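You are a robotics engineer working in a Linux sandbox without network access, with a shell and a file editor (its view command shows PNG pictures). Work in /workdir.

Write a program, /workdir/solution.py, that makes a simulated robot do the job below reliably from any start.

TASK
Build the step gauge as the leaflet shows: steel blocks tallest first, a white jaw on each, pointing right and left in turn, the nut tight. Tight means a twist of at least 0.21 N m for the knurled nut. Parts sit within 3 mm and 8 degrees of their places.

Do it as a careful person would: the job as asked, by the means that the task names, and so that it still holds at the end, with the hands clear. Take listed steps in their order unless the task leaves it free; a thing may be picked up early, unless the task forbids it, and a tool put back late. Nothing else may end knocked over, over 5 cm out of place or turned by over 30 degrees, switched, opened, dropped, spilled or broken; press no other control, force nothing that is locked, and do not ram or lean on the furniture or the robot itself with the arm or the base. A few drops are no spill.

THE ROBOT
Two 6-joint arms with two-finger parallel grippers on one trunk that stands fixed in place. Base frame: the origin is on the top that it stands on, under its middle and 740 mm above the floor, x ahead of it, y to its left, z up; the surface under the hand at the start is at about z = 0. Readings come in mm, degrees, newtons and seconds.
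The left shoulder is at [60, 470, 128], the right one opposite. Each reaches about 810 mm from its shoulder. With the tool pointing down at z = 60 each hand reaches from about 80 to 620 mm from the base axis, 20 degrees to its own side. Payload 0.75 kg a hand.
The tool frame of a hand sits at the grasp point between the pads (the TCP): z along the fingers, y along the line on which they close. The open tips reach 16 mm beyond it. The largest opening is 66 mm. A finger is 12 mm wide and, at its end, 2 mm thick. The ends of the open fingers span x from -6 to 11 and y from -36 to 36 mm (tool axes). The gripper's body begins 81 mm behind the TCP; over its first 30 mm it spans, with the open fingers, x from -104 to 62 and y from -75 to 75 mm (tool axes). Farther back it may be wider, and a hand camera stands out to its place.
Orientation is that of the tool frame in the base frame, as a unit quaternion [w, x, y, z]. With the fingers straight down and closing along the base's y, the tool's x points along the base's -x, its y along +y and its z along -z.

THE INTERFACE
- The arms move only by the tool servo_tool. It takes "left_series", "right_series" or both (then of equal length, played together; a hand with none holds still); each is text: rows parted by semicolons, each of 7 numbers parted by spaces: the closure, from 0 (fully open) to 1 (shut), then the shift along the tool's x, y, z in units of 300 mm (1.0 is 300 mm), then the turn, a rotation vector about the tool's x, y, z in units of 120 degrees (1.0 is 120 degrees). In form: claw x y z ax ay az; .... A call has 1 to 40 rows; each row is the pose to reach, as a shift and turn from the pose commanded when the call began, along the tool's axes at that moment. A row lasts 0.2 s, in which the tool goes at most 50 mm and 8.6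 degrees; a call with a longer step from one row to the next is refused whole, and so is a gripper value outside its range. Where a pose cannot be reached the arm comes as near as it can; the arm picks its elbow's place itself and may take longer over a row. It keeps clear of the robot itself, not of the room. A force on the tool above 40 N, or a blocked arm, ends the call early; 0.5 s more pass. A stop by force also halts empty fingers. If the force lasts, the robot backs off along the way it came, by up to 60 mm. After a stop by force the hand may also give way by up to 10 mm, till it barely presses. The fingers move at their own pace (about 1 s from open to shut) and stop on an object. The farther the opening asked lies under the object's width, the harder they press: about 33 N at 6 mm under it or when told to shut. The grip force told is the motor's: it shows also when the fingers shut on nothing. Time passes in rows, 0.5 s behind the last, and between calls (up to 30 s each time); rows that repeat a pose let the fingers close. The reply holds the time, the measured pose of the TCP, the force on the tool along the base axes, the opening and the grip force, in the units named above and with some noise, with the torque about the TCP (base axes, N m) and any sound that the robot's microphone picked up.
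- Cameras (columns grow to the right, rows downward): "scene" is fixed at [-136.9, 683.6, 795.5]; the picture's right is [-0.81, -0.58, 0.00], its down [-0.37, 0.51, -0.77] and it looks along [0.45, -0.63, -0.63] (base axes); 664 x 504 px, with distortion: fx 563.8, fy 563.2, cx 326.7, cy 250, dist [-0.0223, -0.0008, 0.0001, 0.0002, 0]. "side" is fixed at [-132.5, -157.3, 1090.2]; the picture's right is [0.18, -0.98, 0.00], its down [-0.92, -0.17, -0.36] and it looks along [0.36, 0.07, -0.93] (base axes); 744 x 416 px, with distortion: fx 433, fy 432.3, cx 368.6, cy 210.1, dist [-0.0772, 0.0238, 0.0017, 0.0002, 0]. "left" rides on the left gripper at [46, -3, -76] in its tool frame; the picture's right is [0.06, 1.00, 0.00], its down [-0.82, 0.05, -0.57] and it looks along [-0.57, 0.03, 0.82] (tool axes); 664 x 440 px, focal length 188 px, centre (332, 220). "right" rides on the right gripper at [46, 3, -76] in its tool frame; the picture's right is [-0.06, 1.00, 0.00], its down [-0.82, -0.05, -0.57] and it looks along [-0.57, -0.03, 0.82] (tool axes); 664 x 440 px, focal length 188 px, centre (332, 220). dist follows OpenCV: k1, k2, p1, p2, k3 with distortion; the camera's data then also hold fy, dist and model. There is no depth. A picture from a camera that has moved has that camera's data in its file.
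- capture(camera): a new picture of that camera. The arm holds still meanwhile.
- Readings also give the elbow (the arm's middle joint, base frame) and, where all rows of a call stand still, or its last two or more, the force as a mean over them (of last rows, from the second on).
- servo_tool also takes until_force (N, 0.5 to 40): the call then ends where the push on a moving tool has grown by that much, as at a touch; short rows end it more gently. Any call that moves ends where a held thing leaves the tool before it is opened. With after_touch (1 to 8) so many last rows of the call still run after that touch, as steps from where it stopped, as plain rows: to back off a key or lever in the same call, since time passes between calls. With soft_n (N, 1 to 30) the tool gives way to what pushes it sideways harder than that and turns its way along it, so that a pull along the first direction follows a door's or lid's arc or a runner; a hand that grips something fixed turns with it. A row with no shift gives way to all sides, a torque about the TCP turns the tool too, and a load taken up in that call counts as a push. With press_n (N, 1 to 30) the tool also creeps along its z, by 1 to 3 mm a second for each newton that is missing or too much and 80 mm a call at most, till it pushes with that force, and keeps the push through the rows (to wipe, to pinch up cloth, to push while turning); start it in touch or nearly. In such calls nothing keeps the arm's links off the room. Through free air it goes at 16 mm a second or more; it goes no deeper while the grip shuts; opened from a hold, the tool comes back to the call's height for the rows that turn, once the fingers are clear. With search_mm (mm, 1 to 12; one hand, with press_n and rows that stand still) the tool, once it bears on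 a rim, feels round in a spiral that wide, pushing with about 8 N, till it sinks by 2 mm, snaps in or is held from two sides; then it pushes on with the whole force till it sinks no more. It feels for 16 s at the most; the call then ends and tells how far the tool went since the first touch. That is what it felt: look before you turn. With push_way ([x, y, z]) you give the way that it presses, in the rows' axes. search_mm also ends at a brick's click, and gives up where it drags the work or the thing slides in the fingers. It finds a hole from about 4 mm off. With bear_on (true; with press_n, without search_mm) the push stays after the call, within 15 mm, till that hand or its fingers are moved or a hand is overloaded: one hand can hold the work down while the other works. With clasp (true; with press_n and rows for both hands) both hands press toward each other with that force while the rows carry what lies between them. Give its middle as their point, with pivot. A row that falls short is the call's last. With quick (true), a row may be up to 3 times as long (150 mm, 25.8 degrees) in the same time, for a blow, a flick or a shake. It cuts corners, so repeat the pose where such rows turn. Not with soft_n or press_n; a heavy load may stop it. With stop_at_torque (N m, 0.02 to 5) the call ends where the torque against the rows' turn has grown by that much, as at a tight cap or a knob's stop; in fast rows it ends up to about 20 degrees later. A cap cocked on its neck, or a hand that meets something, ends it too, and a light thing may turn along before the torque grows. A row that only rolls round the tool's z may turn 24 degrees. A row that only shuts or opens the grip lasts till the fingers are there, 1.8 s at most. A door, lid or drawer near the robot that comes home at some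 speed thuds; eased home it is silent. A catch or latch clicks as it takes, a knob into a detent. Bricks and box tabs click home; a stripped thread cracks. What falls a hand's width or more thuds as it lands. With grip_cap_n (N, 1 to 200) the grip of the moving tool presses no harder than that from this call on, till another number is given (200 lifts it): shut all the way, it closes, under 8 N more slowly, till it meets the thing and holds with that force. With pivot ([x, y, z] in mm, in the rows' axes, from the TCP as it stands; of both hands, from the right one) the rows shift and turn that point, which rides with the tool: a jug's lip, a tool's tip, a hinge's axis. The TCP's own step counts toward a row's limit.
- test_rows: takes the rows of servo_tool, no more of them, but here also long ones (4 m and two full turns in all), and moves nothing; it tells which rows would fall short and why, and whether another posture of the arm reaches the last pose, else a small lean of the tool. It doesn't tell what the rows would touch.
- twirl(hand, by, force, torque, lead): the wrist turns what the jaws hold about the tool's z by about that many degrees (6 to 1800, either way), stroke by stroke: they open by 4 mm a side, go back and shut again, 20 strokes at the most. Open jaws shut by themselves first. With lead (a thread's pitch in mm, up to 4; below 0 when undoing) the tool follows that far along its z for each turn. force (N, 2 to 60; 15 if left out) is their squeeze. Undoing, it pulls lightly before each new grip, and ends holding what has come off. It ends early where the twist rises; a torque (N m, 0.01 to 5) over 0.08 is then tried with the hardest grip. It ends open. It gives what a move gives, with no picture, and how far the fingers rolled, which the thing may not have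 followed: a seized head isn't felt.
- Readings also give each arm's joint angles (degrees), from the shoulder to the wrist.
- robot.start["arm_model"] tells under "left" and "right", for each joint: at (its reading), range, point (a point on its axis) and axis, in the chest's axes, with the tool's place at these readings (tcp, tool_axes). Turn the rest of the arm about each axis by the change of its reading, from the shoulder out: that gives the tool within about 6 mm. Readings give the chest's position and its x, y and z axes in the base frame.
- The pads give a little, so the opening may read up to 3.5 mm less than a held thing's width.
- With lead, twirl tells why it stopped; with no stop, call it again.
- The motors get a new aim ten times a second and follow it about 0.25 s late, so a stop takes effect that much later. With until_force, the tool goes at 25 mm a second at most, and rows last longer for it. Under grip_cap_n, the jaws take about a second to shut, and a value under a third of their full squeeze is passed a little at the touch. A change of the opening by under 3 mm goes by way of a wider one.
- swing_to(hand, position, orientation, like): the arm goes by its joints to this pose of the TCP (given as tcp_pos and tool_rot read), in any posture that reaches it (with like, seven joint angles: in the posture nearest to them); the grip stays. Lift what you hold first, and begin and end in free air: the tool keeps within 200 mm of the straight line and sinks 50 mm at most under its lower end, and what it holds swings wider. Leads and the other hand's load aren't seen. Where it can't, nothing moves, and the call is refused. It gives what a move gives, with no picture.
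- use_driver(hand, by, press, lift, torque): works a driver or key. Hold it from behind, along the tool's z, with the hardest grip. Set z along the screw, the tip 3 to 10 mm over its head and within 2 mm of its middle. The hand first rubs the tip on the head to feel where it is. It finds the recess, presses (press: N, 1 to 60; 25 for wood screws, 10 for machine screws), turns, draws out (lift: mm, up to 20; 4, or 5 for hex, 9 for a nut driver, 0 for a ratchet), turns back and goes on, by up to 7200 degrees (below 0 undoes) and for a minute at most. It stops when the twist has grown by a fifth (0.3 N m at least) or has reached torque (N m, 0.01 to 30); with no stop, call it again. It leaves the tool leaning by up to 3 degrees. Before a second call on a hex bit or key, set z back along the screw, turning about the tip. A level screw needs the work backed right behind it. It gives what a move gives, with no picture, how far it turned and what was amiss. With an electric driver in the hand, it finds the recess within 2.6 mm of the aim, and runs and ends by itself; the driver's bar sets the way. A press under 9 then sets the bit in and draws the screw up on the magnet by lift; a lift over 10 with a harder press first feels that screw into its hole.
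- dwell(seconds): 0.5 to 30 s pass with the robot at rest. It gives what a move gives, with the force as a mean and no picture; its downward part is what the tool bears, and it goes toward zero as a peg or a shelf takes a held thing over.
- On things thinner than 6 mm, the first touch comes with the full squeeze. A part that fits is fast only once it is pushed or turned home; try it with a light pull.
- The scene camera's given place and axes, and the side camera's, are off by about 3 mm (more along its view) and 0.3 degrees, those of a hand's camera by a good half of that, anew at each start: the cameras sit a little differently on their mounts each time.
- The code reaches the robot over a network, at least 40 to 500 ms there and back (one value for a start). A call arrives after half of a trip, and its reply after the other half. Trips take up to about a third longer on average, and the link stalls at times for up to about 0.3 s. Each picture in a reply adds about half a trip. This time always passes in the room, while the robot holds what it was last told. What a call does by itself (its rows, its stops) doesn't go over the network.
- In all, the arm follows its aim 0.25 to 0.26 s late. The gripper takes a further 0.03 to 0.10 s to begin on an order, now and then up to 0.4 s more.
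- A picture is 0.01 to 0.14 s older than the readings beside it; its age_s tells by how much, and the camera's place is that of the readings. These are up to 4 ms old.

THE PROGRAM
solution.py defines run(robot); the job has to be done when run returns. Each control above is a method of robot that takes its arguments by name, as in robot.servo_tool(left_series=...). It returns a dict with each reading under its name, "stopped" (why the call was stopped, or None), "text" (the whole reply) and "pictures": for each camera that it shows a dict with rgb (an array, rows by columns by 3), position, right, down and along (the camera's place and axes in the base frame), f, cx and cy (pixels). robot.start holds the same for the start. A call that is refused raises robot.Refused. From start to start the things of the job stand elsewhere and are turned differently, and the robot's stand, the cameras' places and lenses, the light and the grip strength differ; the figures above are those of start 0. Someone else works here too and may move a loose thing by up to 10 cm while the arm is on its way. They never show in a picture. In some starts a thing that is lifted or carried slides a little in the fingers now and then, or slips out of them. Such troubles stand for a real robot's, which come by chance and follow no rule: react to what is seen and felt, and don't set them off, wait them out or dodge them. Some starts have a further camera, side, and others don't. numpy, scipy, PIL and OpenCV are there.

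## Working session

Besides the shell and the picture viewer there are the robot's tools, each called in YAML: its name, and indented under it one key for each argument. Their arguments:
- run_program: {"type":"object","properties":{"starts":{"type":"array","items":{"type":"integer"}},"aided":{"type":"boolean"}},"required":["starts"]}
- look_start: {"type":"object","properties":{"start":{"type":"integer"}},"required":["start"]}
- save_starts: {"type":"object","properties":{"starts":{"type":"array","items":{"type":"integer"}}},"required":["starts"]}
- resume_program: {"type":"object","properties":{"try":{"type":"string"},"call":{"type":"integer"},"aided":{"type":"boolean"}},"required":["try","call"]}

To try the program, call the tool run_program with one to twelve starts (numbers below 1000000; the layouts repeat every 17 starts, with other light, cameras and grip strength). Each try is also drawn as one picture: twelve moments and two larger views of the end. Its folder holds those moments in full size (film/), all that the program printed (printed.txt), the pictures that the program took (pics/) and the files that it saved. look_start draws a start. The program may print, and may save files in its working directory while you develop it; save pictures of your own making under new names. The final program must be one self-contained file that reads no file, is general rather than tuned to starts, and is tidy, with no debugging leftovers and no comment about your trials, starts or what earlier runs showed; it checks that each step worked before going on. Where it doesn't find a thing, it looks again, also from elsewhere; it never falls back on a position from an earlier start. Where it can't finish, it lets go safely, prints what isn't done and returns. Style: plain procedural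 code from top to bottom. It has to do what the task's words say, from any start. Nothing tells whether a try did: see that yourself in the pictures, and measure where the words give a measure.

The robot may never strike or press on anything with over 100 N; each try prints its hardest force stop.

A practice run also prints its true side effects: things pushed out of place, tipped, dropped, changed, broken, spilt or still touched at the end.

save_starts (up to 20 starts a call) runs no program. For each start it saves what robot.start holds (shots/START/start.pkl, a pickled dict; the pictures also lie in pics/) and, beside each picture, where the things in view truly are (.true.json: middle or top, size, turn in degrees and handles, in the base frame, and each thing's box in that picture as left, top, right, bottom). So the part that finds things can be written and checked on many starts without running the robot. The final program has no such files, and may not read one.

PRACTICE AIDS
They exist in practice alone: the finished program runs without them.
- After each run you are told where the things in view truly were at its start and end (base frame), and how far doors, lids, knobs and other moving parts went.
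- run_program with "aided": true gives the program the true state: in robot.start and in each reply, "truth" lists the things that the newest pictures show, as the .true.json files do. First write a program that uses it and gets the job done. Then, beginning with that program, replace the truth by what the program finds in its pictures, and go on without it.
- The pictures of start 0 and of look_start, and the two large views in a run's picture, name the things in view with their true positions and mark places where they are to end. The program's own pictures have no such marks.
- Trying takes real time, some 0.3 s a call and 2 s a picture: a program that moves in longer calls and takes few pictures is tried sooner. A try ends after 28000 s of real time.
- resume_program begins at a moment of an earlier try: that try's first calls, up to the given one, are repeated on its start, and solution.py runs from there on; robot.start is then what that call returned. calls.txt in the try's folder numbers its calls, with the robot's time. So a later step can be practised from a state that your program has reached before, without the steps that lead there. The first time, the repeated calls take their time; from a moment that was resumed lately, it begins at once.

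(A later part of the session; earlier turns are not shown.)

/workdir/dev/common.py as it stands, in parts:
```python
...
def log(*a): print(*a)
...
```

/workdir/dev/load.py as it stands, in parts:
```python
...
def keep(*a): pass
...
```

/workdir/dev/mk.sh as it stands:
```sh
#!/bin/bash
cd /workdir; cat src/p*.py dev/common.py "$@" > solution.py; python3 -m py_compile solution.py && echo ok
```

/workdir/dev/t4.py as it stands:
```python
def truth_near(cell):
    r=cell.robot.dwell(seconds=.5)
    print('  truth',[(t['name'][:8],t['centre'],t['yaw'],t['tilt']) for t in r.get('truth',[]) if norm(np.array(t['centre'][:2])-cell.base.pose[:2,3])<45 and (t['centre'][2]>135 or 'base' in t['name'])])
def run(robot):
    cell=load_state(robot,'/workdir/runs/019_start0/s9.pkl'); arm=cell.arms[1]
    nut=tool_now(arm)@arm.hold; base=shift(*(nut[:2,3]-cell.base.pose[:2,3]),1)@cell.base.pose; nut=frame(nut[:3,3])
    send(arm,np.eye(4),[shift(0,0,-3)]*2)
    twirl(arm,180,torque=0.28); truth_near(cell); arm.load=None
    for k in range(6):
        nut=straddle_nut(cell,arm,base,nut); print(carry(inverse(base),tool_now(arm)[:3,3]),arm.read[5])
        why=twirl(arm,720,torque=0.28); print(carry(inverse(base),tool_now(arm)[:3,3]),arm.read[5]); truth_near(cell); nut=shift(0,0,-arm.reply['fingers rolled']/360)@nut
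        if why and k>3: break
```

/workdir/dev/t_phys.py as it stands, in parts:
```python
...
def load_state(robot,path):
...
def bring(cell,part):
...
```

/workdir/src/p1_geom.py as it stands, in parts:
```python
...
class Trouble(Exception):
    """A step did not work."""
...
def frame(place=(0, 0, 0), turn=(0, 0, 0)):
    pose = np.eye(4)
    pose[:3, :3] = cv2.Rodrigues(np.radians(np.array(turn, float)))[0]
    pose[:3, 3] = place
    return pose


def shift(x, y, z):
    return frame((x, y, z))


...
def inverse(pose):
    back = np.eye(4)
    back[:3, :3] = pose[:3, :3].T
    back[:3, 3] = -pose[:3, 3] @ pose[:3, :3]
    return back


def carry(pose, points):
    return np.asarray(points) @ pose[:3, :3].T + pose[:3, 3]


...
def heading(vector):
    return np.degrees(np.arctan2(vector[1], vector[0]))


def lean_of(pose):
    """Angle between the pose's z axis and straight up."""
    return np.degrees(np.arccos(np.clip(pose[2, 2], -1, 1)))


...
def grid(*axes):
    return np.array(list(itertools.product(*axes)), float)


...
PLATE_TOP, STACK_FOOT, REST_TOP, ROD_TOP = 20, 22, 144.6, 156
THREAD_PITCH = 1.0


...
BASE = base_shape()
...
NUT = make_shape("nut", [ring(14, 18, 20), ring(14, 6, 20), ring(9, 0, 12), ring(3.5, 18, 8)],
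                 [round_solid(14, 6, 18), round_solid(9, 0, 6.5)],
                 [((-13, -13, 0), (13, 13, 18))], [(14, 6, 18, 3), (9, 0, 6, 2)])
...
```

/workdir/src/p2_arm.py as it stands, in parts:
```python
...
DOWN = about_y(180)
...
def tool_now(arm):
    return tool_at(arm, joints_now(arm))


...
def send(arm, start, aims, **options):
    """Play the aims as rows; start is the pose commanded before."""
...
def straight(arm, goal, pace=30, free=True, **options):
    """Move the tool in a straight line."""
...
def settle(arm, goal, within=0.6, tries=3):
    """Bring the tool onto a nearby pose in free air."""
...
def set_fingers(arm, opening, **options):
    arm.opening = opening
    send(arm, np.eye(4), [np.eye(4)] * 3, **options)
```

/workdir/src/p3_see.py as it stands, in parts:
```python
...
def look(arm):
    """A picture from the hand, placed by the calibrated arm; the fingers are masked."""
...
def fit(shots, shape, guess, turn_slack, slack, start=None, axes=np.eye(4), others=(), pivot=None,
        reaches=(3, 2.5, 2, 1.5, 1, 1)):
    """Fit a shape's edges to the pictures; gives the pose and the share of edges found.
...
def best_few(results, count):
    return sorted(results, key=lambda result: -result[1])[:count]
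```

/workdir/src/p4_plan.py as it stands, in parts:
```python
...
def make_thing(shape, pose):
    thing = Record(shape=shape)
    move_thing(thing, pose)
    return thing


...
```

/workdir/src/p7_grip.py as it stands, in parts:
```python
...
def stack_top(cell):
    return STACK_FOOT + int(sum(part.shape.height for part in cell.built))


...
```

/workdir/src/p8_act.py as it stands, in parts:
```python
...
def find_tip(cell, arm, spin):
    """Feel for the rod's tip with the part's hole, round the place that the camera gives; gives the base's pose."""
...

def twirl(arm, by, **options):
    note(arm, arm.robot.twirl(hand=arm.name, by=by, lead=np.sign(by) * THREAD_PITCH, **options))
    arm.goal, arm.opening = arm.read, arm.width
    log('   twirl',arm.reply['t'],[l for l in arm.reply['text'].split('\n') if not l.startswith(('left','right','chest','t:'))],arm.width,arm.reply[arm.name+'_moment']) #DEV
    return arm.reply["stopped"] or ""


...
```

```bash
cd /workdir; head -7 runs/023_start0/printed.txt | cut -c1-90; python3 - <<'E'
s=open('src/p8_act.py').read()
s=s[:s.index('def twirl(')]
s=s.rstrip('\n')+'\n'
open('src/p8_act.py','w').write(s)
open('src/p9_nut.py','w').write('''

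# ---------------------------------------------------------------- the nut

TIGHT = 0.275  # N m at the wrist: the 0.21 asked for, the wrist's own friction and a margin
ROLL_END = 152


def roll(arm, by, step, sink=0.0, **options):
    """Roll the wrist alone, sinking along the fingers meanwhile."""
    count = int(abs(by) / step) + 1
    rows = [frame((0, 0, sink * min(1, k / 3)), (0, 0, by * k / count)) for k in range(1, count + 1)]
    done = send(arm, np.eye(4), rows + rows[-1:] * 2, **options)
    arm.goal = arm.read
    return done


def straddle_nut(arm, base, nut):
    """Open the fingers, roll back and set them round the nut again; gives the nut's pose as seen."""
    def stance():
        return frame((*nut[:2, 3], base[2, 3] + ROD_TOP + 17), (0, 0, heading(-tool_now(arm)[:, 0]))) @ DOWN

    set_fingers(arm, 50)
    straight(arm, stance(), pace=6)
    roll(arm, -ROLL_END - arm.read[5], 22)
    shot = look(arm)
    fits = [fit([shot], NUT, nut, 2, 3, start=shift(x, y, 0) @ nut, reaches=(5, 4, 3, 2, 1.5, 1, 1))
            for x, y in grid((0, -3, 3), (0, -3, 3))]
    nut, score = best_few(fits, 1)[0]
    log('   nut %.2f'%score,carry(inverse(base),nut[:3,3]).round(1),'lean %.1f'%lean_of(nut),'t',arm.reply['t']); keep('nut',shot,[(NUT,nut),(BASE,base)]) #DEV
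    if score < 0.45:
        raise Trouble("the nut is not on the rod")
    settle(arm, stance(), within=0.9)
    set_fingers(arm, 0)
    if not 22 < arm.width < 30:
        raise Trouble("the fingers have missed the nut")
    return nut


def draw_tight(arm):
    """Turn on in small steps, bearing down so that the base stays put; gives the twist reached."""
    twists = [0, 0, 0]
    roll(arm, 0, 4, sink=4)
    while arm.read[5] < ROLL_END and np.mean(twists[-3:]) < TIGHT and sum(twist > 0.24 for twist in twists) < 7:
        roll(arm, 7 if max(twists) > 0.15 else 14, 5)
        twists.append(arm.reply[arm.name + "_moment"][2])
    log('   twists',twists[3:],'J6 %.0f'%arm.read[5]) #DEV
    roll(arm, -2, 4, sink=-6)
    return np.mean(twists[-3:])


def screw_on(cell, arm, spin):
    """Start the nut on the thread and turn it, stroke by stroke, till it is down and tight."""
    base = find_tip(cell, arm, spin)
    nut = frame((tool_now(arm) @ arm.hold)[:3, 3])
    free_running = roll(arm, ROLL_END - arm.read[5], 15, stop_at_torque=0.15)
    arm.load = None
    cell.built.append(make_thing(NUT, nut))
    twist = 0
    for _ in range(16):
        nut = straddle_nut(arm, base, nut)
        high = carry(inverse(base), nut[:3, 3])[2] - (stack_top(cell) - NUT.height)
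        if free_running or high > 3:
            free_running = roll(arm, ROLL_END - arm.read[5], 15, sink=2.5, stop_at_torque=0.1)
            log('   stroke',free_running,'J6 %.0f'%arm.read[5],arm.reply[arm.name+'_moment'],carry(inverse(base),tool_now(arm)[:3,3]).round(1)) #DEV
        else:
            twist = draw_tight(arm)
            if twist > 0.25:
                break
    set_fingers(arm, 50)
    straight(arm, shift(0, 0, 30) @ tool_now(arm), pace=10)
    if twist <= 0.25:
        raise Trouble("the nut does not come tight")
    print(f"The nut is tight with about {twist:.2f} N m.")
''')
s=open('src/p1_geom.py').read(); open('src/p1_geom.py','w').write(s.replace('\nTHREAD_PITCH = 1.0',''))
s=open('dev/t4.py').read()
s=s[:s.index('def run')]+'''def run(robot):
    cell=load_state(robot,'/workdir/runs/019_start0/s7.pkl'); cell.base.shape=BASE
    rod=bring(cell,cell.parts[0]); screw_on(cell,rod.arm,rod.spin); truth_near(cell)
'''
open('dev/t4.py','w').write(s)
E
grep -n "dwell" runs/019_start0/calls.txt | tail -6; dev/mk.sh dev/t_phys.py dev/t4.py
```

```text
   nut 0.76 [ -0.7   0.1 146.7] lean 1.1
27.2 -96.29608405146524
10 J6 -87.0 [-0.2, 0.06, 0.02] [-0.2, 0.6, 0.3] [ -0.3  -0.3 173.2] []
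20 J6 -76.9 [-0.28, 0.11, 0.0] [2.0, 5.0, 1.5] [ -0.3  -0.4 173.2] [('step', [249.0, -36.0
30 J6 -66.8 [-0.29, 0.16, 0.03] [2.3, 5.6, 3.4] [ -0.2  -0.2 173.2] []
40 J6 -56.9 [-0.28, 0.14, 0.06] [2.3, 5.5, 3.8] [ -0.2  -0.1 173.2] [('step', [249.0, -36.
50 J6 -46.7 [-0.27, 0.15, 0.06] [2.6, 5.5, 4.5] [ -0.1  -0.1 173.1] []
394:394 831.6 s dwell
446:446 941.3 s dwell
472:472 1001.2 s dwell
476:476 1007.3 s dwell
480:480 1013.6 s dwell
484:484 1019.7 s dwell
ok
```

```bash
cd /workdir && ls -la . src dev && wc -l src/*.py dev/*.py && cat dev/mk.sh
```

```text
.:
total 100
drwxr-xr-x  9 agent agent  4096 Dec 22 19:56 .
drwxr-xr-x 22 root  root   4096 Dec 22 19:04 ..
drwxr-xr-x  2 agent agent  4096 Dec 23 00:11 __pycache__
drwxr-xr-x  3 agent agent  4096 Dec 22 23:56 dev
drwxr-xr-x  2 agent agent  4096 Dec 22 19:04 pics
drwxr-xr-x 35 agent agent  4096 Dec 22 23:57 runs
drwxr-xr-x 19 agent agent  4096 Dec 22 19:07 shots
-rw-r--r--  1 agent agent 61662 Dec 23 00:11 solution.py
drwxr-xr-x  2 agent agent  4096 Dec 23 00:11 src
drwxr-xr-x  3 agent agent  4096 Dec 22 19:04 start0

dev:
total 13608
drwxr-xr-x 3 agent agent    4096 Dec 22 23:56 .
drwxr-xr-x 9 agent agent    4096 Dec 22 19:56 ..
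drwxr-xr-x 2 agent agent    4096 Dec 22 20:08 __pycache__
-rw-r--r-- 1 agent agent     994 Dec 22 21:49 al1.py
-rw-r--r-- 1 agent agent    1438 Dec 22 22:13 base2.py
-rw-r--r-- 1 agent agent    1485 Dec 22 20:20 bias1.py
-rwxr-xr-x 1 agent agent     116 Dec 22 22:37 brief.sh
-rw-r--r-- 1 agent agent    1212 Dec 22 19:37 cal1.py
-rw-r--r-- 1 agent agent   48775 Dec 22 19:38 cal2.pkl
-rw-r--r-- 1 agent agent    2818 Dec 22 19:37 cal2.py
-rw-r--r-- 1 agent agent    1259 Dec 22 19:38 cal3.py
-rw-r--r-- 1 agent agent    1361 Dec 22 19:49 cal4.py
-rw-r--r-- 1 agent agent    1655 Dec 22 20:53 cal5.py
-rw-r--r-- 1 agent agent     872 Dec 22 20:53 cal6.py
-rw-r--r-- 1 agent agent    3031 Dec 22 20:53 cal7.py
-rw-r--r-- 1 agent agent    1279 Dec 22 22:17 common.py
-rw-r--r-- 1 agent agent    2681 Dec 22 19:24 fitbase.py
-rw-r--r-- 1 agent agent    2725 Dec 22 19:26 fitfing.py
-rw-r--r-- 1 agent agent    1356 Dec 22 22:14 h1.py
-rw-r--r-- 1 agent agent     970 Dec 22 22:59 h2.py
-rw-r--r-- 1 agent agent     293 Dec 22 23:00 h3.py
-rw-r--r-- 1 agent agent    1289 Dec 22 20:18 id1.py
-rw-r--r-- 1 agent agent     782 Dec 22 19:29 kin0.py
-rw-r--r-- 1 agent agent     783 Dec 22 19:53 layouts.py
-rw-r--r-- 1 agent agent    1665 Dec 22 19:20 lib0.py
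-rw-r--r-- 1 agent agent    1892 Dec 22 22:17 load.py
-rw-r--r-- 1 agent agent    1078 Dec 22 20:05 meas1.py
-rwxr-xr-x 1 agent agent     118 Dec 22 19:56 mk.sh
-rw-r--r-- 1 agent agent    1157 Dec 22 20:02 plan1.py
-rw-r--r-- 1 agent agent   34854 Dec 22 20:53 s1.pkl
-rw-r--r-- 1 agent agent   28076 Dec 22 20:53 s2.pkl
-rw-r--r-- 1 agent agent    2038 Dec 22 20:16 self1.py
-rw-r--r-- 1 agent agent    1470 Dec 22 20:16 self2.py
-rw-r--r-- 1 agent agent     648 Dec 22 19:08 sheet.py
-rw-r--r-- 1 agent agent 2568234 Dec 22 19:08 sheet_scene0.png
-rw-r--r-- 1 agent agent 2654083 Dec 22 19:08 sheet_scene1.png
-rw-r--r-- 1 agent agent 2196233 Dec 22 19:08 sheet_scene2.png
-rw-r--r-- 1 agent agent 1783102 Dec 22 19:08 sheet_side0.png
-rw-r--r-- 1 agent agent 1803221 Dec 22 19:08 sheet_side1.png
-rw-r--r-- 1 agent agent 1516585 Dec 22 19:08 sheet_side2.png
-rw-r--r-- 1 agent agent     294 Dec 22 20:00 show1.py
-rw-r--r-- 1 agent agent     555 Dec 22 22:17 showshots.py
-rw-r--r-- 1 agent agent     715 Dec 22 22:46 t1.py
-rw-r--r-- 1 agent agent     823 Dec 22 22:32 t2.py
-rw-r--r-- 1 agent agent    1151 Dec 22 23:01 t3.py
-rw-r--r-- 1 agent agent     445 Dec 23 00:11 t4.py
-rw-r--r-- 1 agent agent    1044 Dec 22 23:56 t5.py
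-rw-r--r-- 1 agent agent    2355 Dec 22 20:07 t_cal.py
-rw-r--r-- 1 agent agent    2871 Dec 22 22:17 t_phys.py
-rw-r--r-- 1 agent agent    1736 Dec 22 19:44 t_probe.py
-rw-r--r-- 1 agent agent    1411 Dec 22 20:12 t_self.py
-rw-r--r-- 1 agent agent     780 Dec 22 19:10 tile.py
-rw-r--r-- 1 agent agent  851467 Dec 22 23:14 v.png
-rw-r--r-- 1 agent agent  249037 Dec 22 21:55 v2.png
-rw-r--r-- 1 agent agent    3970 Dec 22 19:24 vis0.py

src:
total 76
drwxr-xr-x 2 agent agent  4096 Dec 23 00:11 .
drwxr-xr-x 9 agent agent  4096 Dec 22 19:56 ..
-rw-r--r-- 1 agent agent  5917 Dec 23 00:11 p1_geom.py
-rw-r--r-- 1 agent agent  5973 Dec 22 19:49 p2_arm.py
-rw-r--r-- 1 agent agent  9746 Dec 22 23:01 p3_see.py
-rw-r--r-- 1 agent agent  6898 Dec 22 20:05 p4_plan.py
-rw-r--r-- 1 agent agent  4079 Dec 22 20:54 p5_cal.py
-rw-r--r-- 1 agent agent  2421 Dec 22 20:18 p6_find.py
-rw-r--r-- 1 agent agent  7976 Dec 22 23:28 p7_grip.py
-rw-r--r-- 1 agent agent 10884 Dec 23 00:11 p8_act.py
-rw-r--r-- 1 agent agent  3173 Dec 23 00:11 p9_nut.py
   173 src/p1_geom.py
   141 src/p2_arm.py
   204 src/p3_see.py
   166 src/p4_plan.py
    77 src/p5_cal.py
    46 src/p6_find.py
   159 src/p7_grip.py
   240 src/p8_act.py
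    74 src/p9_nut.py
    12 dev/al1.py
    18 dev/base2.py
    27 dev/bias1.py
    23 dev/cal1.py
    47 dev/cal2.py
    24 dev/cal3.py
    19 dev/cal4.py
    29 dev/cal5.py
    16 dev/cal6.py
    44 dev/cal7.py
    25 dev/common.py
    47 dev/fitbase.py
    43 dev/fitfing.py
    24 dev/h1.py
    14 dev/h2.py
     5 dev/h3.py
    19 dev/id1.py
    13 dev/kin0.py
    12 dev/layouts.py
    31 dev/lib0.py
    30 dev/load.py
    18 dev/meas1.py
    16 dev/plan1.py
    33 dev/self1.py
    26 dev/self2.py
    15 dev/sheet.py
     8 dev/show1.py
     8 dev/showshots.py
    10 dev/t1.py
    14 dev/t2.py
    14 dev/t3.py
     6 dev/t4.py
    13 dev/t5.py
    38 dev/t_cal.py
    44 dev/t_phys.py
    24 dev/t_probe.py
    24 dev/t_self.py
    17 dev/tile.py
    73 dev/vis0.py
  2203 total
#!/bin/bash
cd /workdir; cat src/p*.py dev/common.py "$@" > solution.py; python3 -m py_compile solution.py && echo ok
```

```bash
cd /workdir && cat src/p1_geom.py src/p2_arm.py
```

```text
"""Build the step gauge: four blocks and four jaws on the rod in turn, then the nut.

Lengths are in mm and angles in degrees; a pose is a 4 x 4 matrix in the base frame.
Things are located by fitting their known edges to the pictures.
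"""
import itertools
from types import SimpleNamespace as Record

import cv2
import numpy as np
from scipy.optimize import least_squares, linear_sum_assignment
from scipy.spatial import ConvexHull


class Trouble(Exception):
    """A step did not work."""


class BadGrip(Trouble):
    """The part has to be set down and taken anew."""


class BaseLost(Trouble):
    """The base has to be looked for again."""


# ---------------------------------------------------------------- poses

def frame(place=(0, 0, 0), turn=(0, 0, 0)):
    pose = np.eye(4)
    pose[:3, :3] = cv2.Rodrigues(np.radians(np.array(turn, float)))[0]
    pose[:3, 3] = place
    return pose


def shift(x, y, z):
    return frame((x, y, z))


def about_x(angle):
    return frame(turn=(angle, 0, 0))


def about_y(angle):
    return frame(turn=(0, angle, 0))


def about_z(angle):
    return frame(turn=(0, 0, angle))


def inverse(pose):
    back = np.eye(4)
    back[:3, :3] = pose[:3, :3].T
    back[:3, 3] = -pose[:3, 3] @ pose[:3, :3]
    return back


def carry(pose, points):
    return np.asarray(points) @ pose[:3, :3].T + pose[:3, 3]


def turn_of(pose):
    return np.degrees(cv2.Rodrigues(pose[:3, :3])[0].ravel())


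def heading(vector):
    return np.degrees(np.arctan2(vector[1], vector[0]))


def lean_of(pose):
    """Angle between the pose's z axis and straight up."""
    return np.degrees(np.arccos(np.clip(pose[2, 2], -1, 1)))


def turned(pose, turn, pivot):
    return frame(pivot, turn) @ frame(-np.asarray(pivot, float)) @ pose


def between(first, last, share):
    step = inverse(first) @ last
    return first @ frame(step[:3, 3] * share, turn_of(step) * share)


def norm(vectors):
    return np.linalg.norm(vectors, axis=-1)


def grid(*axes):
    return np.array(list(itertools.product(*axes)), float)


# ---------------------------------------------------------------- shapes
# A shape has short edge pieces (middle and half span), upright cylinders whose
# outline depends on the view, convex solids that hide edges, and boxes to keep clear of.

def line(start, end, pieces):
    start, end = np.array(start, float), np.array(end, float)
    middles = start + np.outer((np.arange(pieces) + 0.5) / pieces, end - start)
    return np.hstack([middles, np.tile((end - start) / pieces / 2, (pieces, 1))])


def ring(radius, z, pieces):
    angle = np.arange(pieces) * 2 * np.pi / pieces
    cos, sin, half = np.cos(angle), np.sin(angle), 2 * radius / pieces
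    return np.stack([radius * cos, radius * sin, z + 0 * cos, -half * sin, half * cos, 0 * cos], 1)


def box_edges(low, high, pieces):
    corner = grid(*zip(low, high))
    return np.vstack([line(corner[i], corner[i | bit], count)
                      for bit, count in zip((4, 2, 1), pieces) for i in range(8) if not i & bit])


def solid(points):
    planes = ConvexHull(np.array(points, float)).equations
    return planes[np.unique(planes.round(3), axis=0, return_index=True)[1]]


def box_solid(low, high):
    return solid(grid(*zip(low, high)))


def round_solid(radius, low, high):
    return solid(np.vstack([ring(radius, low, 16), ring(radius, high, 16)])[:, :3])


def placed(planes, pose):
    return planes @ inverse(pose)


def make_shape(name, edges, solids, boxes, posts=()):
    low, high = np.min([b[0] for b in boxes], 0), np.max([b[1] for b in boxes], 0)
    return Record(name=name, edges=np.vstack(edges), solids=solids, boxes=boxes, posts=posts,
                  low=low, high=high, middle=(low + high) / 2, height=high[2])


def drilled_box(name, low, high, pieces, mouth):
    edges = [box_edges(low, high, pieces), ring(mouth, 0, 10), ring(mouth, high[2], 10)]
    return make_shape(name, edges, [box_solid(low, high)], [(low, high)])


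PLATE_TOP, STACK_FOOT, REST_TOP, ROD_TOP = 20, 22, 144.6, 156


def base_shape():
    """The rod stands on the origin, the backrest behind it at +y; right is +x."""
    plate = (-60, -37.5, 0), (60, 37.5, PLATE_TOP)
    side = [(12.6, PLATE_TOP), (22.5, PLATE_TOP), (22.5, REST_TOP), (15.3, REST_TOP), (12.6, 137)]
    edges = [box_edges((-60, -37.5, 0.5), plate[1], (14, 9, 2)), ring(2.2, ROD_TOP, 8), ring(3, 143.5, 8)]
    for x in (-11, 11):
        for k, pieces in enumerate((2, 14, 2, 1, 14)):
            edges.append(line((x, *side[k]), (x, *side[(k + 1) % 5]), pieces))
    edges += [line((-11, *side[k]), (11, *side[k]), 5) for k in (2, 3)]
    solids = [box_solid(*plate), solid([(x, *p) for x in (-11, 11) for p in side]),
              round_solid(3, PLATE_TOP, ROD_TOP - 1)]
    boxes = [plate, ((-13, 12.6, 0), (13, 23, REST_TOP)), ((-5, -3, 0), (5, 12, ROD_TOP))]
    return make_shape("base", edges, solids, boxes, [(3, PLATE_TOP, 143, 14), (3, 143, 155, 4)])


BASE = base_shape()
BLOCKS = [drilled_box(f"{h} mm block", (-12, -12, 0), (12, 12, h), (6, 6, h // 4), 5)
          for h in (30, 24, 18, 12)]
JAW = drilled_box("jaw", (-12, -12, 0), (56, 12, 10), (14, 6, 2), 4.4)
NUT = make_shape("nut", [ring(14, 18, 20), ring(14, 6, 20), ring(9, 0, 12), ring(3.5, 18, 8)],
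                 [round_solid(14, 6, 18), round_solid(9, 0, 6.5)],
                 [((-13, -13, 0), (13, 13, 18))], [(14, 6, 18, 3), (9, 0, 6, 2)])

BLOCK_BOARD = make_shape("block board", [box_edges((-75, -70, 0), (75, 70, 12), (15, 14, 2))],
                         [box_solid((-75, -70, 0), (75, 70, 12))], [((-75, -70, 0), (75, 70, 12))])
JAW_BOARD_BOXES = [((-55, -100, 0), (55, 100, 8)), ((-30, -96, 8), (-22, 96, 16)), ((22, -96, 8), (30, 96, 16))]
JAW_BOARD = make_shape("jaw board", [box_edges(*box, (pieces, 16, 1)) for box, pieces in zip(JAW_BOARD_BOXES, (12, 1, 1))],
                       [box_solid(*box) for box in JAW_BOARD_BOXES], JAW_BOARD_BOXES)

# ---------------------------------------------------------------- arms
# The six joints: turn, shoulder, elbow, forearm roll, wrist bend, wrist roll.

UPPER_ARM, FOREARM, HAND, ELBOW_SKEW = 305.94, 300.0, 200.0, 11.31
JOINT_LOW = np.array([-150, -95, 27, -100, 12, -166])
JOINT_HIGH = np.array([150, 64, 156, 100, 121, 166])
FRICTION = np.array([0.12, 0.62, 0.33, 0.08, 0.1, 0.15])  # first guess of each joint's dead band
WIDEST = 66.0
DOWN = about_y(180)


def links(arm, joints):
    """Poses of the elbow, the wrist and the tool."""
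    elbow = (frame(arm.shoulder, (0, 0, joints[0])) @ about_y(joints[1] + ELBOW_SKEW)
             @ frame((0, 0, UPPER_ARM), (0, joints[2] - ELBOW_SKEW, 0)))
    wrist = elbow @ frame((0, 0, FOREARM), (0, 0, joints[3])) @ about_y(joints[4])
    return elbow, wrist, wrist @ frame((0, 0, HAND), (0, 0, joints[5]))


def tool_at(arm, joints):
    return links(arm, joints)[2]


def joints_for(arm, pose):
    wrist = pose[:3, 3] - HAND * pose[:3, 2] - arm.shoulder
    span = norm(wrist)
    slope = np.degrees(np.arctan2(np.hypot(wrist[0], wrist[1]), wrist[2]))
    upper, fore = (slope + sign * np.degrees(np.arccos(min(1, (a * a + span * span - b * b) / (2 * a * span))))
                   for sign, a, b in ((-1, UPPER_ARM, FOREARM), (1, FOREARM, UPPER_ARM)))
    rest = (about_y(-fore) @ about_z(-heading(wrist)) @ pose)[:3, :3]
    return np.array([heading(wrist), upper - ELBOW_SKEW, fore - upper + ELBOW_SKEW, heading(rest[:, 2]),
                     lean_of(rest), heading((-rest[2, 0], rest[2, 1]))])


def joint_room(joints):
    return min((joints - JOINT_LOW).min(), (JOINT_HIGH - joints).min())


def make_arm(robot, name):
    start = robot.start
    shoulder = np.add(start["chest position"], start["arm_model"][name]["point"][1]).round()
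    arm = Record(robot=robot, name=name, shoulder=shoulder, offsets=np.zeros(6), opening=WIDEST,
                 friction=FRICTION, camera=None, load=None, hold=None)
    note(arm, start)
    arm.goal = arm.read
    return arm


def note(arm, reply):
    """Take in the readings of a reply."""
    w, *axis = reply[arm.name + "_tool_rot"]
    angle = 2 * np.degrees(np.arctan2(norm(axis), w))
    arm.read_pose = frame(reply[arm.name + "_tcp_pos"], np.array(axis) * angle / max(norm(axis), 1e-9))
    arm.read = joints_for(arm, arm.read_pose)
    arm.width = reply[arm.name + "_gripper_width"]
    arm.reply = reply


def joints_now(arm):
    return arm.read + arm.offsets


def tool_now(arm):
    return tool_at(arm, joints_now(arm))


def aim_for(arm, read):
    """The pose to command so that the arm, sagging at the shoulder, comes to these readings."""
    return tool_at(arm, read - [0, 0.4 + 1.3 * np.sin(np.radians(read[1] + ELBOW_SKEW)), 0.3, 0, 0, 0])


def send(arm, start, aims, **options):
    """Play the aims as rows; start is the pose commanded before."""
    while aims:
        steps = (inverse(start) @ aim for aim in aims[:40])
        steps = list(itertools.takewhile(lambda step: norm(turn_of(step)) < 165, steps))
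        rows = [[1 - arm.opening / WIDEST, *(s[:3, 3] / 300), *(turn_of(s) / 120)] for s in steps]
        text = ";".join(" ".join(f"{value:.5f}" for value in row) for row in rows)
        note(arm, arm.robot.servo_tool(**{arm.name + "_series": text}, **options))
        if arm.reply["stopped"]:
            arm.goal = arm.read
            return False
        start, aims = aims[len(steps) - 1], aims[len(steps):]
    return True


def follow(arm, path, pace=30, free=True, **options):
    """Move through true joint angles, leading each joint by its dead band and easing off at the end.

    In free air the move counts from where the arm is, which removes its last error;
    in touch it counts from the last goal, so that no push builds up unseen."""
    first = arm.read if free else arm.goal
    here, aims = first, []
    for there in path:
        there = there - arm.offsets
        step = inverse(tool_at(arm, here)) @ tool_at(arm, there)
        swing = there - here
        count = int(max(norm(step[:3, 3]) / pace, norm(turn_of(step)) / 6.5, np.abs(swing).max() / 6.5,
                        np.abs(swing[:3]).max() / 2.5)) + 1
        lead = arm.friction * np.clip(swing / 0.06, -1, 1)
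        aims += [aim_for(arm, here + swing * (k + 1) / count + lead) for k in range(count)]
        here = there
    aims += [aims[-1], aims[-1], aim_for(arm, here)]
    rows, last = [], aim_for(arm, first)
    for aim in aims:
        step = inverse(last) @ aim
        count = int(max(norm(step[:3, 3]) / 48, norm(turn_of(step)) / 8.3)) + 1
        rows += [between(last, aim, (k + 1) / count) for k in range(count)]
        last = aim
    arm.goal = here
    done = send(arm, aim_for(arm, first), rows, **options)
    if done and free and np.abs(here - first).max() < 12:
        short = np.clip((here - arm.read) * np.sign(swing), -0.3, 0.3) * (np.abs(swing) > 0.15)
        arm.friction = np.clip(arm.friction + 0.2 * short, 0.2 * FRICTION, 1.6 * FRICTION)
    return done


def straight(arm, goal, pace=30, free=True, **options):
    """Move the tool in a straight line."""
    start = tool_at(arm, (arm.read if free else arm.goal) + arm.offsets)
    count = int(norm(goal[:3, 3] - start[:3, 3]) / 20) + 1
    path = [joints_for(arm, between(start, goal, (k + 1) / count)) for k in range(count)]
    if np.abs(np.diff([joints_now(arm)] + path, axis=0)).max() > 90:
        raise Trouble(f"the {arm.name} arm cannot move straight to where it is needed")
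    return follow(arm, path, pace, free, **options)


def settle(arm, goal, within=0.6, tries=3):
    """Bring the tool onto a nearby pose in free air."""
    for _ in range(tries):
        miss = inverse(goal) @ tool_now(arm)
        if norm(miss[:3, 3]) < within and norm(turn_of(miss)) < within:
            break
        straight(arm, goal, pace=12)


def set_fingers(arm, opening, **options):
    arm.opening = opening
    send(arm, np.eye(4), [np.eye(4)] * 3, **options)
```

```bash
cd /workdir && cat src/p3_see.py
```

```text
# ---------------------------------------------------------------- pictures

FINGER = [solid([(x, side * y, z) for x, z, thick in ((-3, 17.5, 3.5), (11, 17.5, 3.5), (-17, -60, 24),
                                                      (29, -45, 24), (29, -64, 24))
                 for y in (-1, thick)]) for side in (-1, 1)]


def tone_of(light):
    """Edges are placed in linear light, but weighed on this evener scale."""
    return 3.6 * light ** 0.227


def make_shot(picture):
    axes = np.array([picture["right"], picture["down"], picture["along"]], float).T
    u, _, v = np.linalg.svd(axes)
    pose = frame(picture["position"])
    pose[:3, :3] = u @ v
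    light = cv2.GaussianBlur(((picture["rgb"].astype(np.float32) + 10) / 265) ** 2.2, (0, 0), 0.6)
    return Record(pose=pose, focal=np.array([picture["f"], picture.get("fy", picture["f"])]),
                  centre=np.array([picture["cx"], picture["cy"]]) - 0.5, lens=picture.get("dist"),
                  rgb=picture["rgb"], light=light, tone=tone_of(light), blind=[], edge_maps=None)


def look(arm):
    """A picture from the hand, placed by the calibrated arm; the fingers are masked."""
    shot = make_shot(arm.robot.capture(camera=arm.name)["pictures"][arm.name])
    if arm.camera is None:
        arm.camera = inverse(arm.read_pose) @ shot.pose
        arm.told = arm.camera
    arm.read_pose = shot.pose @ inverse(arm.told)
    arm.read = joints_for(arm, arm.read_pose)
    shot.arm, shot.read, shot.width = arm, arm.read, arm.width
    place_shot(shot)
    return shot


def place_shot(shot):
    shot.tool = tool_at(shot.arm, shot.read + shot.arm.offsets)
    shot.pose = shot.tool @ shot.arm.camera
    shot.blind = [placed(finger, shot.tool @ shift(0, side * shot.width / 2, 0))
                  for finger, side in zip(FINGER, (-1, 1))]


def project(shot, points):
    local = (points - shot.pose[:3, 3]) @ shot.pose[:3, :3]
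    flat = local[..., :2] / np.maximum(local[..., 2:], 1.0)
    if shot.lens is not None:
        k1, k2, p1, p2, k3 = shot.lens
        x, y = flat[..., :1], flat[..., 1:]
        r2 = np.minimum(x * x + y * y, 2)
        flat = flat * (1 + k1 * r2 + k2 * r2 ** 2 + k3 * r2 ** 3) + np.concatenate(
            [2 * p1 * x * y + p2 * (r2 + 2 * x * x), p1 * (r2 + 2 * y * y) + 2 * p2 * x * y], -1)
    return flat * shot.focal + shot.centre


def hidden(points, eye, planes, shrink=0.0):
    """Which points have the convex solid between them and the eye."""
    a = points @ planes[:, :3].T + (planes[:, 3] + shrink)
    b = planes[:, :3] @ eye + planes[:, 3] + shrink
    share = a / (a - b + 1e-9)
    enter = np.where(a > 0, np.where(b > 0, 2, share), 0).max(1)
    leave = np.where((b > 0) & (a <= 0), share, 1).min(1)
    return enter < leave


def in_view(shot, points, others=()):
    pixels = project(shot, points)
    seen = ((pixels > 2) & (pixels < np.array(shot.tone.shape[1::-1]) - 3)).all(1)
    for planes in shot.blind + list(others):
        seen &= ~hidden(points, shot.pose[:3, 3], planes)
    return seen


def solids_of(things):
    return [placed(planes, thing.pose) for thing in things for planes in thing.shape.solids]


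def outline(shot, shape, pose, others=()):
    """Middles and half spans of the shape's edge pieces that this picture shows."""
    eye = carry(inverse(pose), shot.pose[:3, 3])
    edges = [shape.edges]
    for radius, low, high, pieces in shape.posts:
        spread = np.arccos(min(1, radius / np.hypot(eye[0], eye[1])))
        for angle in np.arctan2(eye[1], eye[0]) + np.array([spread, -spread]):
            x, y = radius * np.cos(angle), radius * np.sin(angle)
            edges.append(line((x, y, low), (x, y, high), pieces))
    edges = np.vstack(edges)
    for planes in shape.solids:
        edges = edges[~hidden(edges[:, :3], eye, planes, 0.3)]
    points = carry(pose, edges[:, :3])
    seen = in_view(shot, points, others)
    return points[seen], edges[seen, 3:] @ pose[:3, :3].T


def match_edges(shot, points, spans, nudge, reach):
    """For each edge piece: its normal, the distance to the picture's edge, and the trust in it."""
    pixels = project(shot, points)
    along = project(shot, points + spans) - pixels
    length = norm(along) + 1e-9
    normal = np.stack([-along[:, 1], along[:, 0]], 1) / length[:, None]
    limit = max(2, np.ceil(2 * reach)) + 1
    steps = np.arange(-limit, limit + 0.1, 0.5)
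    probes = ((pixels + nudge)[:, None, None] + steps[None, :, None, None] * normal[:, None, None]
              + np.array([-0.7, 0, 0.7])[None, None, :, None] * along[:, None, None])
    lights = cv2.remap(shot.light, probes.reshape(len(points), -1, 2).astype(np.float32), None,
                       cv2.INTER_LINEAR, borderMode=cv2.BORDER_REPLICATE)
    lights = lights.reshape(len(points), len(steps), 3, 3).mean(2)
    slope, tones = norm(lights[:, 2:] - lights[:, :-2]), tone_of(lights)
    before, here, after = slope[:, :-2], slope[:, 1:-1], slope[:, 2:]
    is_peak = (here > before) & (here >= after)
    places = steps[2:-2] + 0.25 * is_peak * (before - after) / np.minimum(before - 2 * here + after, -1e-9)
    peak = norm(tones[:, 3:-1] - tones[:, 1:-3])
    near = np.exp(-0.5 * (places / reach) ** 2) * is_peak
    best = (np.arange(len(points)), (near * (peak + 0.1) * peak ** 2 / (peak ** 2 + 0.01)).argmax(1))
    trust = near[best] * peak[best] ** 2 / (peak[best] ** 2 + 0.004)
    return pixels, normal, places[best], trust, np.minimum(1, length / 1.5)


def fit(shots, shape, guess, turn_slack, slack, start=None, axes=np.eye(4), others=(), pivot=None,
        reaches=(3, 2.5, 2, 1.5, 1, 1)):
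    """Fit a shape's edges to the pictures; gives the pose and the share of edges found.

    The slacks tell how far the pose may lie from the guess, about and along the given axes.
    With several pictures each may also be nudged by a pixel or two."""
    pose = guess if start is None else start
    pivot = shape.middle if pivot is None else pivot
    axes = axes[:3, :3]
    nudges = np.zeros((len(shots), 2))
    stiffness = 1 / np.concatenate([np.broadcast_to(turn_slack, 3), np.broadcast_to(slack, 3),
                                    np.full(nudges.size, 1.2 if len(shots) > 1 else 1e-3)]) ** 2
    score = 0.0
    for reach in reaches:
        middle, blocks = carry(pose, pivot), []
        for k, shot in enumerate(shots):
            points, spans = outline(shot, shape, pose, others)
            if len(points) < 4:
                continue
            pixels, normal, miss, trust, size = match_edges(shot, points, spans, nudges[k], reach)
            gain = ((project(shot, points + 0.1 * np.eye(3)[:, None]) - pixels) * normal).sum(2).T * 10
            rows = np.zeros((len(points), len(stiffness)))
            rows[:, :3] = np.radians(np.cross(points - middle, gain)) @ axes
            rows[:, 3:6] = gain @ axes
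            rows[:, 6 + 2 * k:8 + 2 * k] = normal
            blocks.append((rows, miss, trust, size))
        if not blocks:
            return guess, 0.0
        rows, miss, trust, size = (np.concatenate(part) for part in zip(*blocks))
        drift = np.concatenate([turn_of(pose @ inverse(guess)) @ axes,
                                (middle - carry(guess, pivot)) @ axes, nudges.ravel()])
        step = np.zeros(len(stiffness))
        for spread in (1.5, 0.7, 0.4):
            weighed = rows.T * (3 * trust * size / (1 + ((miss - rows @ step) / (spread * reach)) ** 2))
            step = np.linalg.solve(weighed @ rows + np.diag(stiffness), weighed @ miss - stiffness * drift)
        pose = frame(axes @ step[3:6]) @ turned(pose, axes @ step[:3], middle)
        nudges += step[6:].reshape(-1, 2)
        score = (trust * size).sum() / (size.sum() + 3)
    return pose, score


def support(shots, shape, pose, others=()):
    """Edges found less edges missed: a fair measure between poses that show different numbers of edges."""
    total = 0.0
    for shot in shots:
        points, spans = outline(shot, shape, pose, others)
        if len(points):
            *_, trust, size = match_edges(shot, points, spans, 0, 1)
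            total += size @ (trust - 0.3)
    return total


def edge_maps(shot):
    """Edge strength for eight directions, smeared a little."""
    if shot.edge_maps is None:
        dx, dy = (cv2.Sobel(shot.tone, cv2.CV_32F, *order, scale=0.125) for order in ((1, 0), (0, 1)))
        across = [norm(dx * np.float32(np.cos(a)) + dy * np.float32(np.sin(a))) for a in np.arange(8) * np.pi / 8]
        clean = [np.maximum(across[k - 4] - across[k], 0) for k in range(8)]
        shot.edge_maps = np.array([cv2.GaussianBlur(e * e / (e * e + 0.01), (0, 0), 1.0) for e in clean])
    return shot.edge_maps


def scan(shots, shape, pose, moves, others=()):
    """The best of many small moves of a pose, by the edges that it then lies on."""
    total, count, middle = np.zeros(len(moves)), 3, carry(pose, shape.middle)
    for shot in shots:
        points, spans = outline(shot, shape, pose, others)
        maps, pixels = edge_maps(shot), project(shot, points)
        along = project(shot, points + spans) - pixels
        way = np.round(heading(along.T) / 22.5).astype(int) % 8
        at = np.round(pixels[:, None] + project(shot, middle + moves) - project(shot, middle)).astype(int)
        size = np.minimum(1, norm(along) / 1.5)
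        total += size @ maps[way[:, None], at[..., 1].clip(0, maps.shape[1] - 1), at[..., 0].clip(0, maps.shape[2] - 1)]
        count += size.sum()
    return frame(moves[total.argmax()]) @ pose, total.max() / count


def table_moves(radius, step):
    steps = np.arange(-radius, radius + 0.1, step)
    return grid(steps, steps, [0])


def best_few(results, count):
    return sorted(results, key=lambda result: -result[1])[:count]
```

```bash
cd /workdir && cat src/p4_plan.py
```

```text
# ---------------------------------------------------------------- keeping clear

def box_points(low, high, step=14):
    points = grid(*(np.linspace(a, b, int((b - a) / step) + 2) for a, b in zip(low, high)))
    return points[((points == low) | (points == high)).any(1)]


HAND_POINTS = np.vstack([box_points(*box) for box in (
    ((-15, -75, -112), (15, 75, -81)), ((-35, -45, -108), (-15, 45, -98)), ((-104, -26, -140), (-55, 26, -106)),
    ((15, -9, -90), (62, 9, -68)))] + [box_points((-38, -32, -235), (28, 32, -112), 20)])
FINGER_POINTS = np.array([(x, y, z) for z in (15.5, 12, 8, 2, -6, -16, -28, -40, -52, -66, -80)
                          for x in np.linspace(max(-25, 0.34 * (z - 20)), min(27, 0.28 * (48 - z)), 4)
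                          for y in (0, min(21, 2 + 0.3 * (15.5 - z)))])
FOREARM_POINTS = box_points((-32, -38, 60), (32, 38, FOREARM + 25), 24)


def finger_points(opening):
    one = FINGER_POINTS + (0, opening / 2, 0)
    return np.vstack([one, one * (1, -1, 1)])


def gaps(points, thing):
    """Distance of each point from a thing's boxes; below 0 inside."""
    local = carry(inverse(thing.pose), points)
    outs = [np.maximum(low - local, local - high) for low, high in thing.shape.boxes]
    return np.min([norm(np.maximum(out, 0)) + np.minimum(out.max(1), 0) for out in outs], 0)


def distance(points, things):
    """Least distance of the points from the things and from the table."""
    least = points[:, 2].min()
    low, high = points.min(0), points.max(0)
    for thing in things:
        if max((thing.low - high).max(), (low - thing.high).max()) < max(least, 0):
            least = min(least, gaps(points, thing).min())
    return least


def make_thing(shape, pose):
    thing = Record(shape=shape)
    move_thing(thing, pose)
    return thing


def move_thing(thing, pose):
    corners = carry(pose, grid(*zip(thing.shape.low, thing.shape.high)))
    thing.pose, thing.low, thing.high, thing.middle = pose, corners.min(0), corners.max(0), corners.mean(0)


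def body_room(arm, joints, things):
    """Free room round the gripper's body and the forearm."""
    elbow, _, tool = links(arm, joints)
    return distance(np.vstack([carry(tool, HAND_POINTS), carry(elbow, FOREARM_POINTS)]), things)


def free_room(arm, joints, things, opening, cargo=None):
    """Free room round the whole hand, with the points of what it carries."""
    points = finger_points(opening) if cargo is None else np.vstack([finger_points(opening), cargo])
    return min(body_room(arm, joints, things), distance(carry(tool_at(arm, joints), points), things))


def cargo_points(shape, hold):
    return carry(hold, box_points(shape.low, shape.high, 10))


def lifted(arm, joints):
    """The joints themselves, then poses above them, drawn in toward the shoulder if need be."""
    pose = tool_at(arm, joints)
    inward = (arm.shoulder - pose[:3, 3]) * (1, 1, 0)
    inward /= norm(inward)
    poses = [frame(inward * pull + (0, 0, lift)) @ pose
             for lift, pull in ((30, 0), (30, 40), (70, 0), (70, 70), (130, 0), (130, -50), (130, 110),
                                (200, 0), (200, -70), (200, 80), (200, 180), (20, 120), (60, 200))]
    stops = [joints_for(arm, p) for p in poses if p[2, 3] < 340]
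    return [joints] + [s for s in stops if joint_room(s) > 0 and abs(s[5] - joints[5]) < 90]


def travel(arm, goal, things):
    """Go to a pose by the shortest way that keeps clear of the things."""
    first, last = joints_now(arm), joints_for(arm, goal)
    cargo = None if arm.load is None else cargo_points(arm.load, arm.hold)
    opening = max(arm.opening, arm.width)
    known = {}

    def room(joints):
        return free_room(arm, joints, things, opening, cargo)

    def length(a, b):
        return np.abs(b - a) @ (9, 9, 6, 3, 3, 1.2)

    def leg(a, b):
        key = a.tobytes() + b.tobytes()
        if key not in known:
            known[key] = 0
            for share in np.linspace(0, 1, int(length(a, b) / 22) + 3)[1:]:
                joints = a + share * (b - a)
                wanted = min(25, *(start + 0.08 * length(joints, end) - 3 for end, start in ends))
                known[key] = min(known[key], room(joints) - wanted)
                if known[key] < -12:
                    break
        return known[key]

    ends = [(first, room(first)), (last, room(last))]
    ways = [[first, a, b, last] for a in lifted(arm, first) for b in lifted(arm, last)]
    ways += [[first, a, arm.home, b, last] for _, a, b, _ in ways]
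    ways.sort(key=lambda way: sum(map(length, way, way[1:])))
    best, best_lack = None, -12
    for way in ways:
        lack = 0
        for a, b in zip(way, way[1:]):
            if lack > best_lack and a is not b:
                lack = min(lack, leg(a, b))
        if lack > best_lack:
            best, best_lack = way, lack
        if lack == 0:
            break
    if best is None:
        raise Trouble(f"no clear way for the {arm.name} arm")
    for a, b in zip(best, best[1:]):
        if a is not b and not follow(arm, [b]):
            raise Trouble(f"the {arm.name} arm was stopped on its way")
    settle(arm, goal, within=3, tries=2)



def fixture(name, pose, *boxes):
    return make_thing(make_shape(name, [np.zeros((0, 6))], [box_solid(*box) for box in boxes], boxes), pose)


def obstacles(cell, but=None):
    return cell.fixtures + [cell.base] + cell.built + [part for part in cell.parts if part is not but]


def park(cell, arm):
    if np.abs(joints_now(arm) - arm.home).max() > 6:
        travel(arm, tool_at(arm, arm.home), obstacles(cell))


def go(cell, arm, goal):
    """Travel to a pose, with the other arm out of the way."""
    for other in cell.arms:
        if other is not arm:
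            park(cell, other)
    travel(arm, goal, obstacles(cell))


def viewpoints(cell, arm, target, span, leans, margin):
    """Tool poses, in reach and clear of things, from which the target lies straight ahead of the camera."""
    side, things, poses = heading(arm.shoulder - target), obstacles(cell), []
    for way, lean, roll in grid((0, -45, 45, -90, 90), leans, (0, -50, 50, -100, 100)):
        pose = (frame(target, (0, 0, side + way)) @ about_y(lean) @ about_z(180 + roll - way) @ DOWN
                @ shift(-46, 0, 76 - span))
        joints = joints_for(arm, pose)
        if joint_room(joints) > 8 and free_room(arm, joints, things, WIDEST) > margin:
            poses.append(pose)
    return poses


def spread_out(arm, poses, count):
    """A few of the poses, as different as can be, in the order of the wrist's roll."""
    joints = np.array([joints_for(arm, pose) for pose in poses]).reshape(-1, 6) * (2, 1, 1, 1.5, 1.5, 0.5)
    chosen = [0][:len(poses)]
    while len(chosen) < min(count, len(poses)):
        chosen.append(norm(joints[:, None] - joints[chosen]).min(1).argmax())
    return [poses[k] for k in sorted(chosen, key=lambda k: joints[k, 5])]
```

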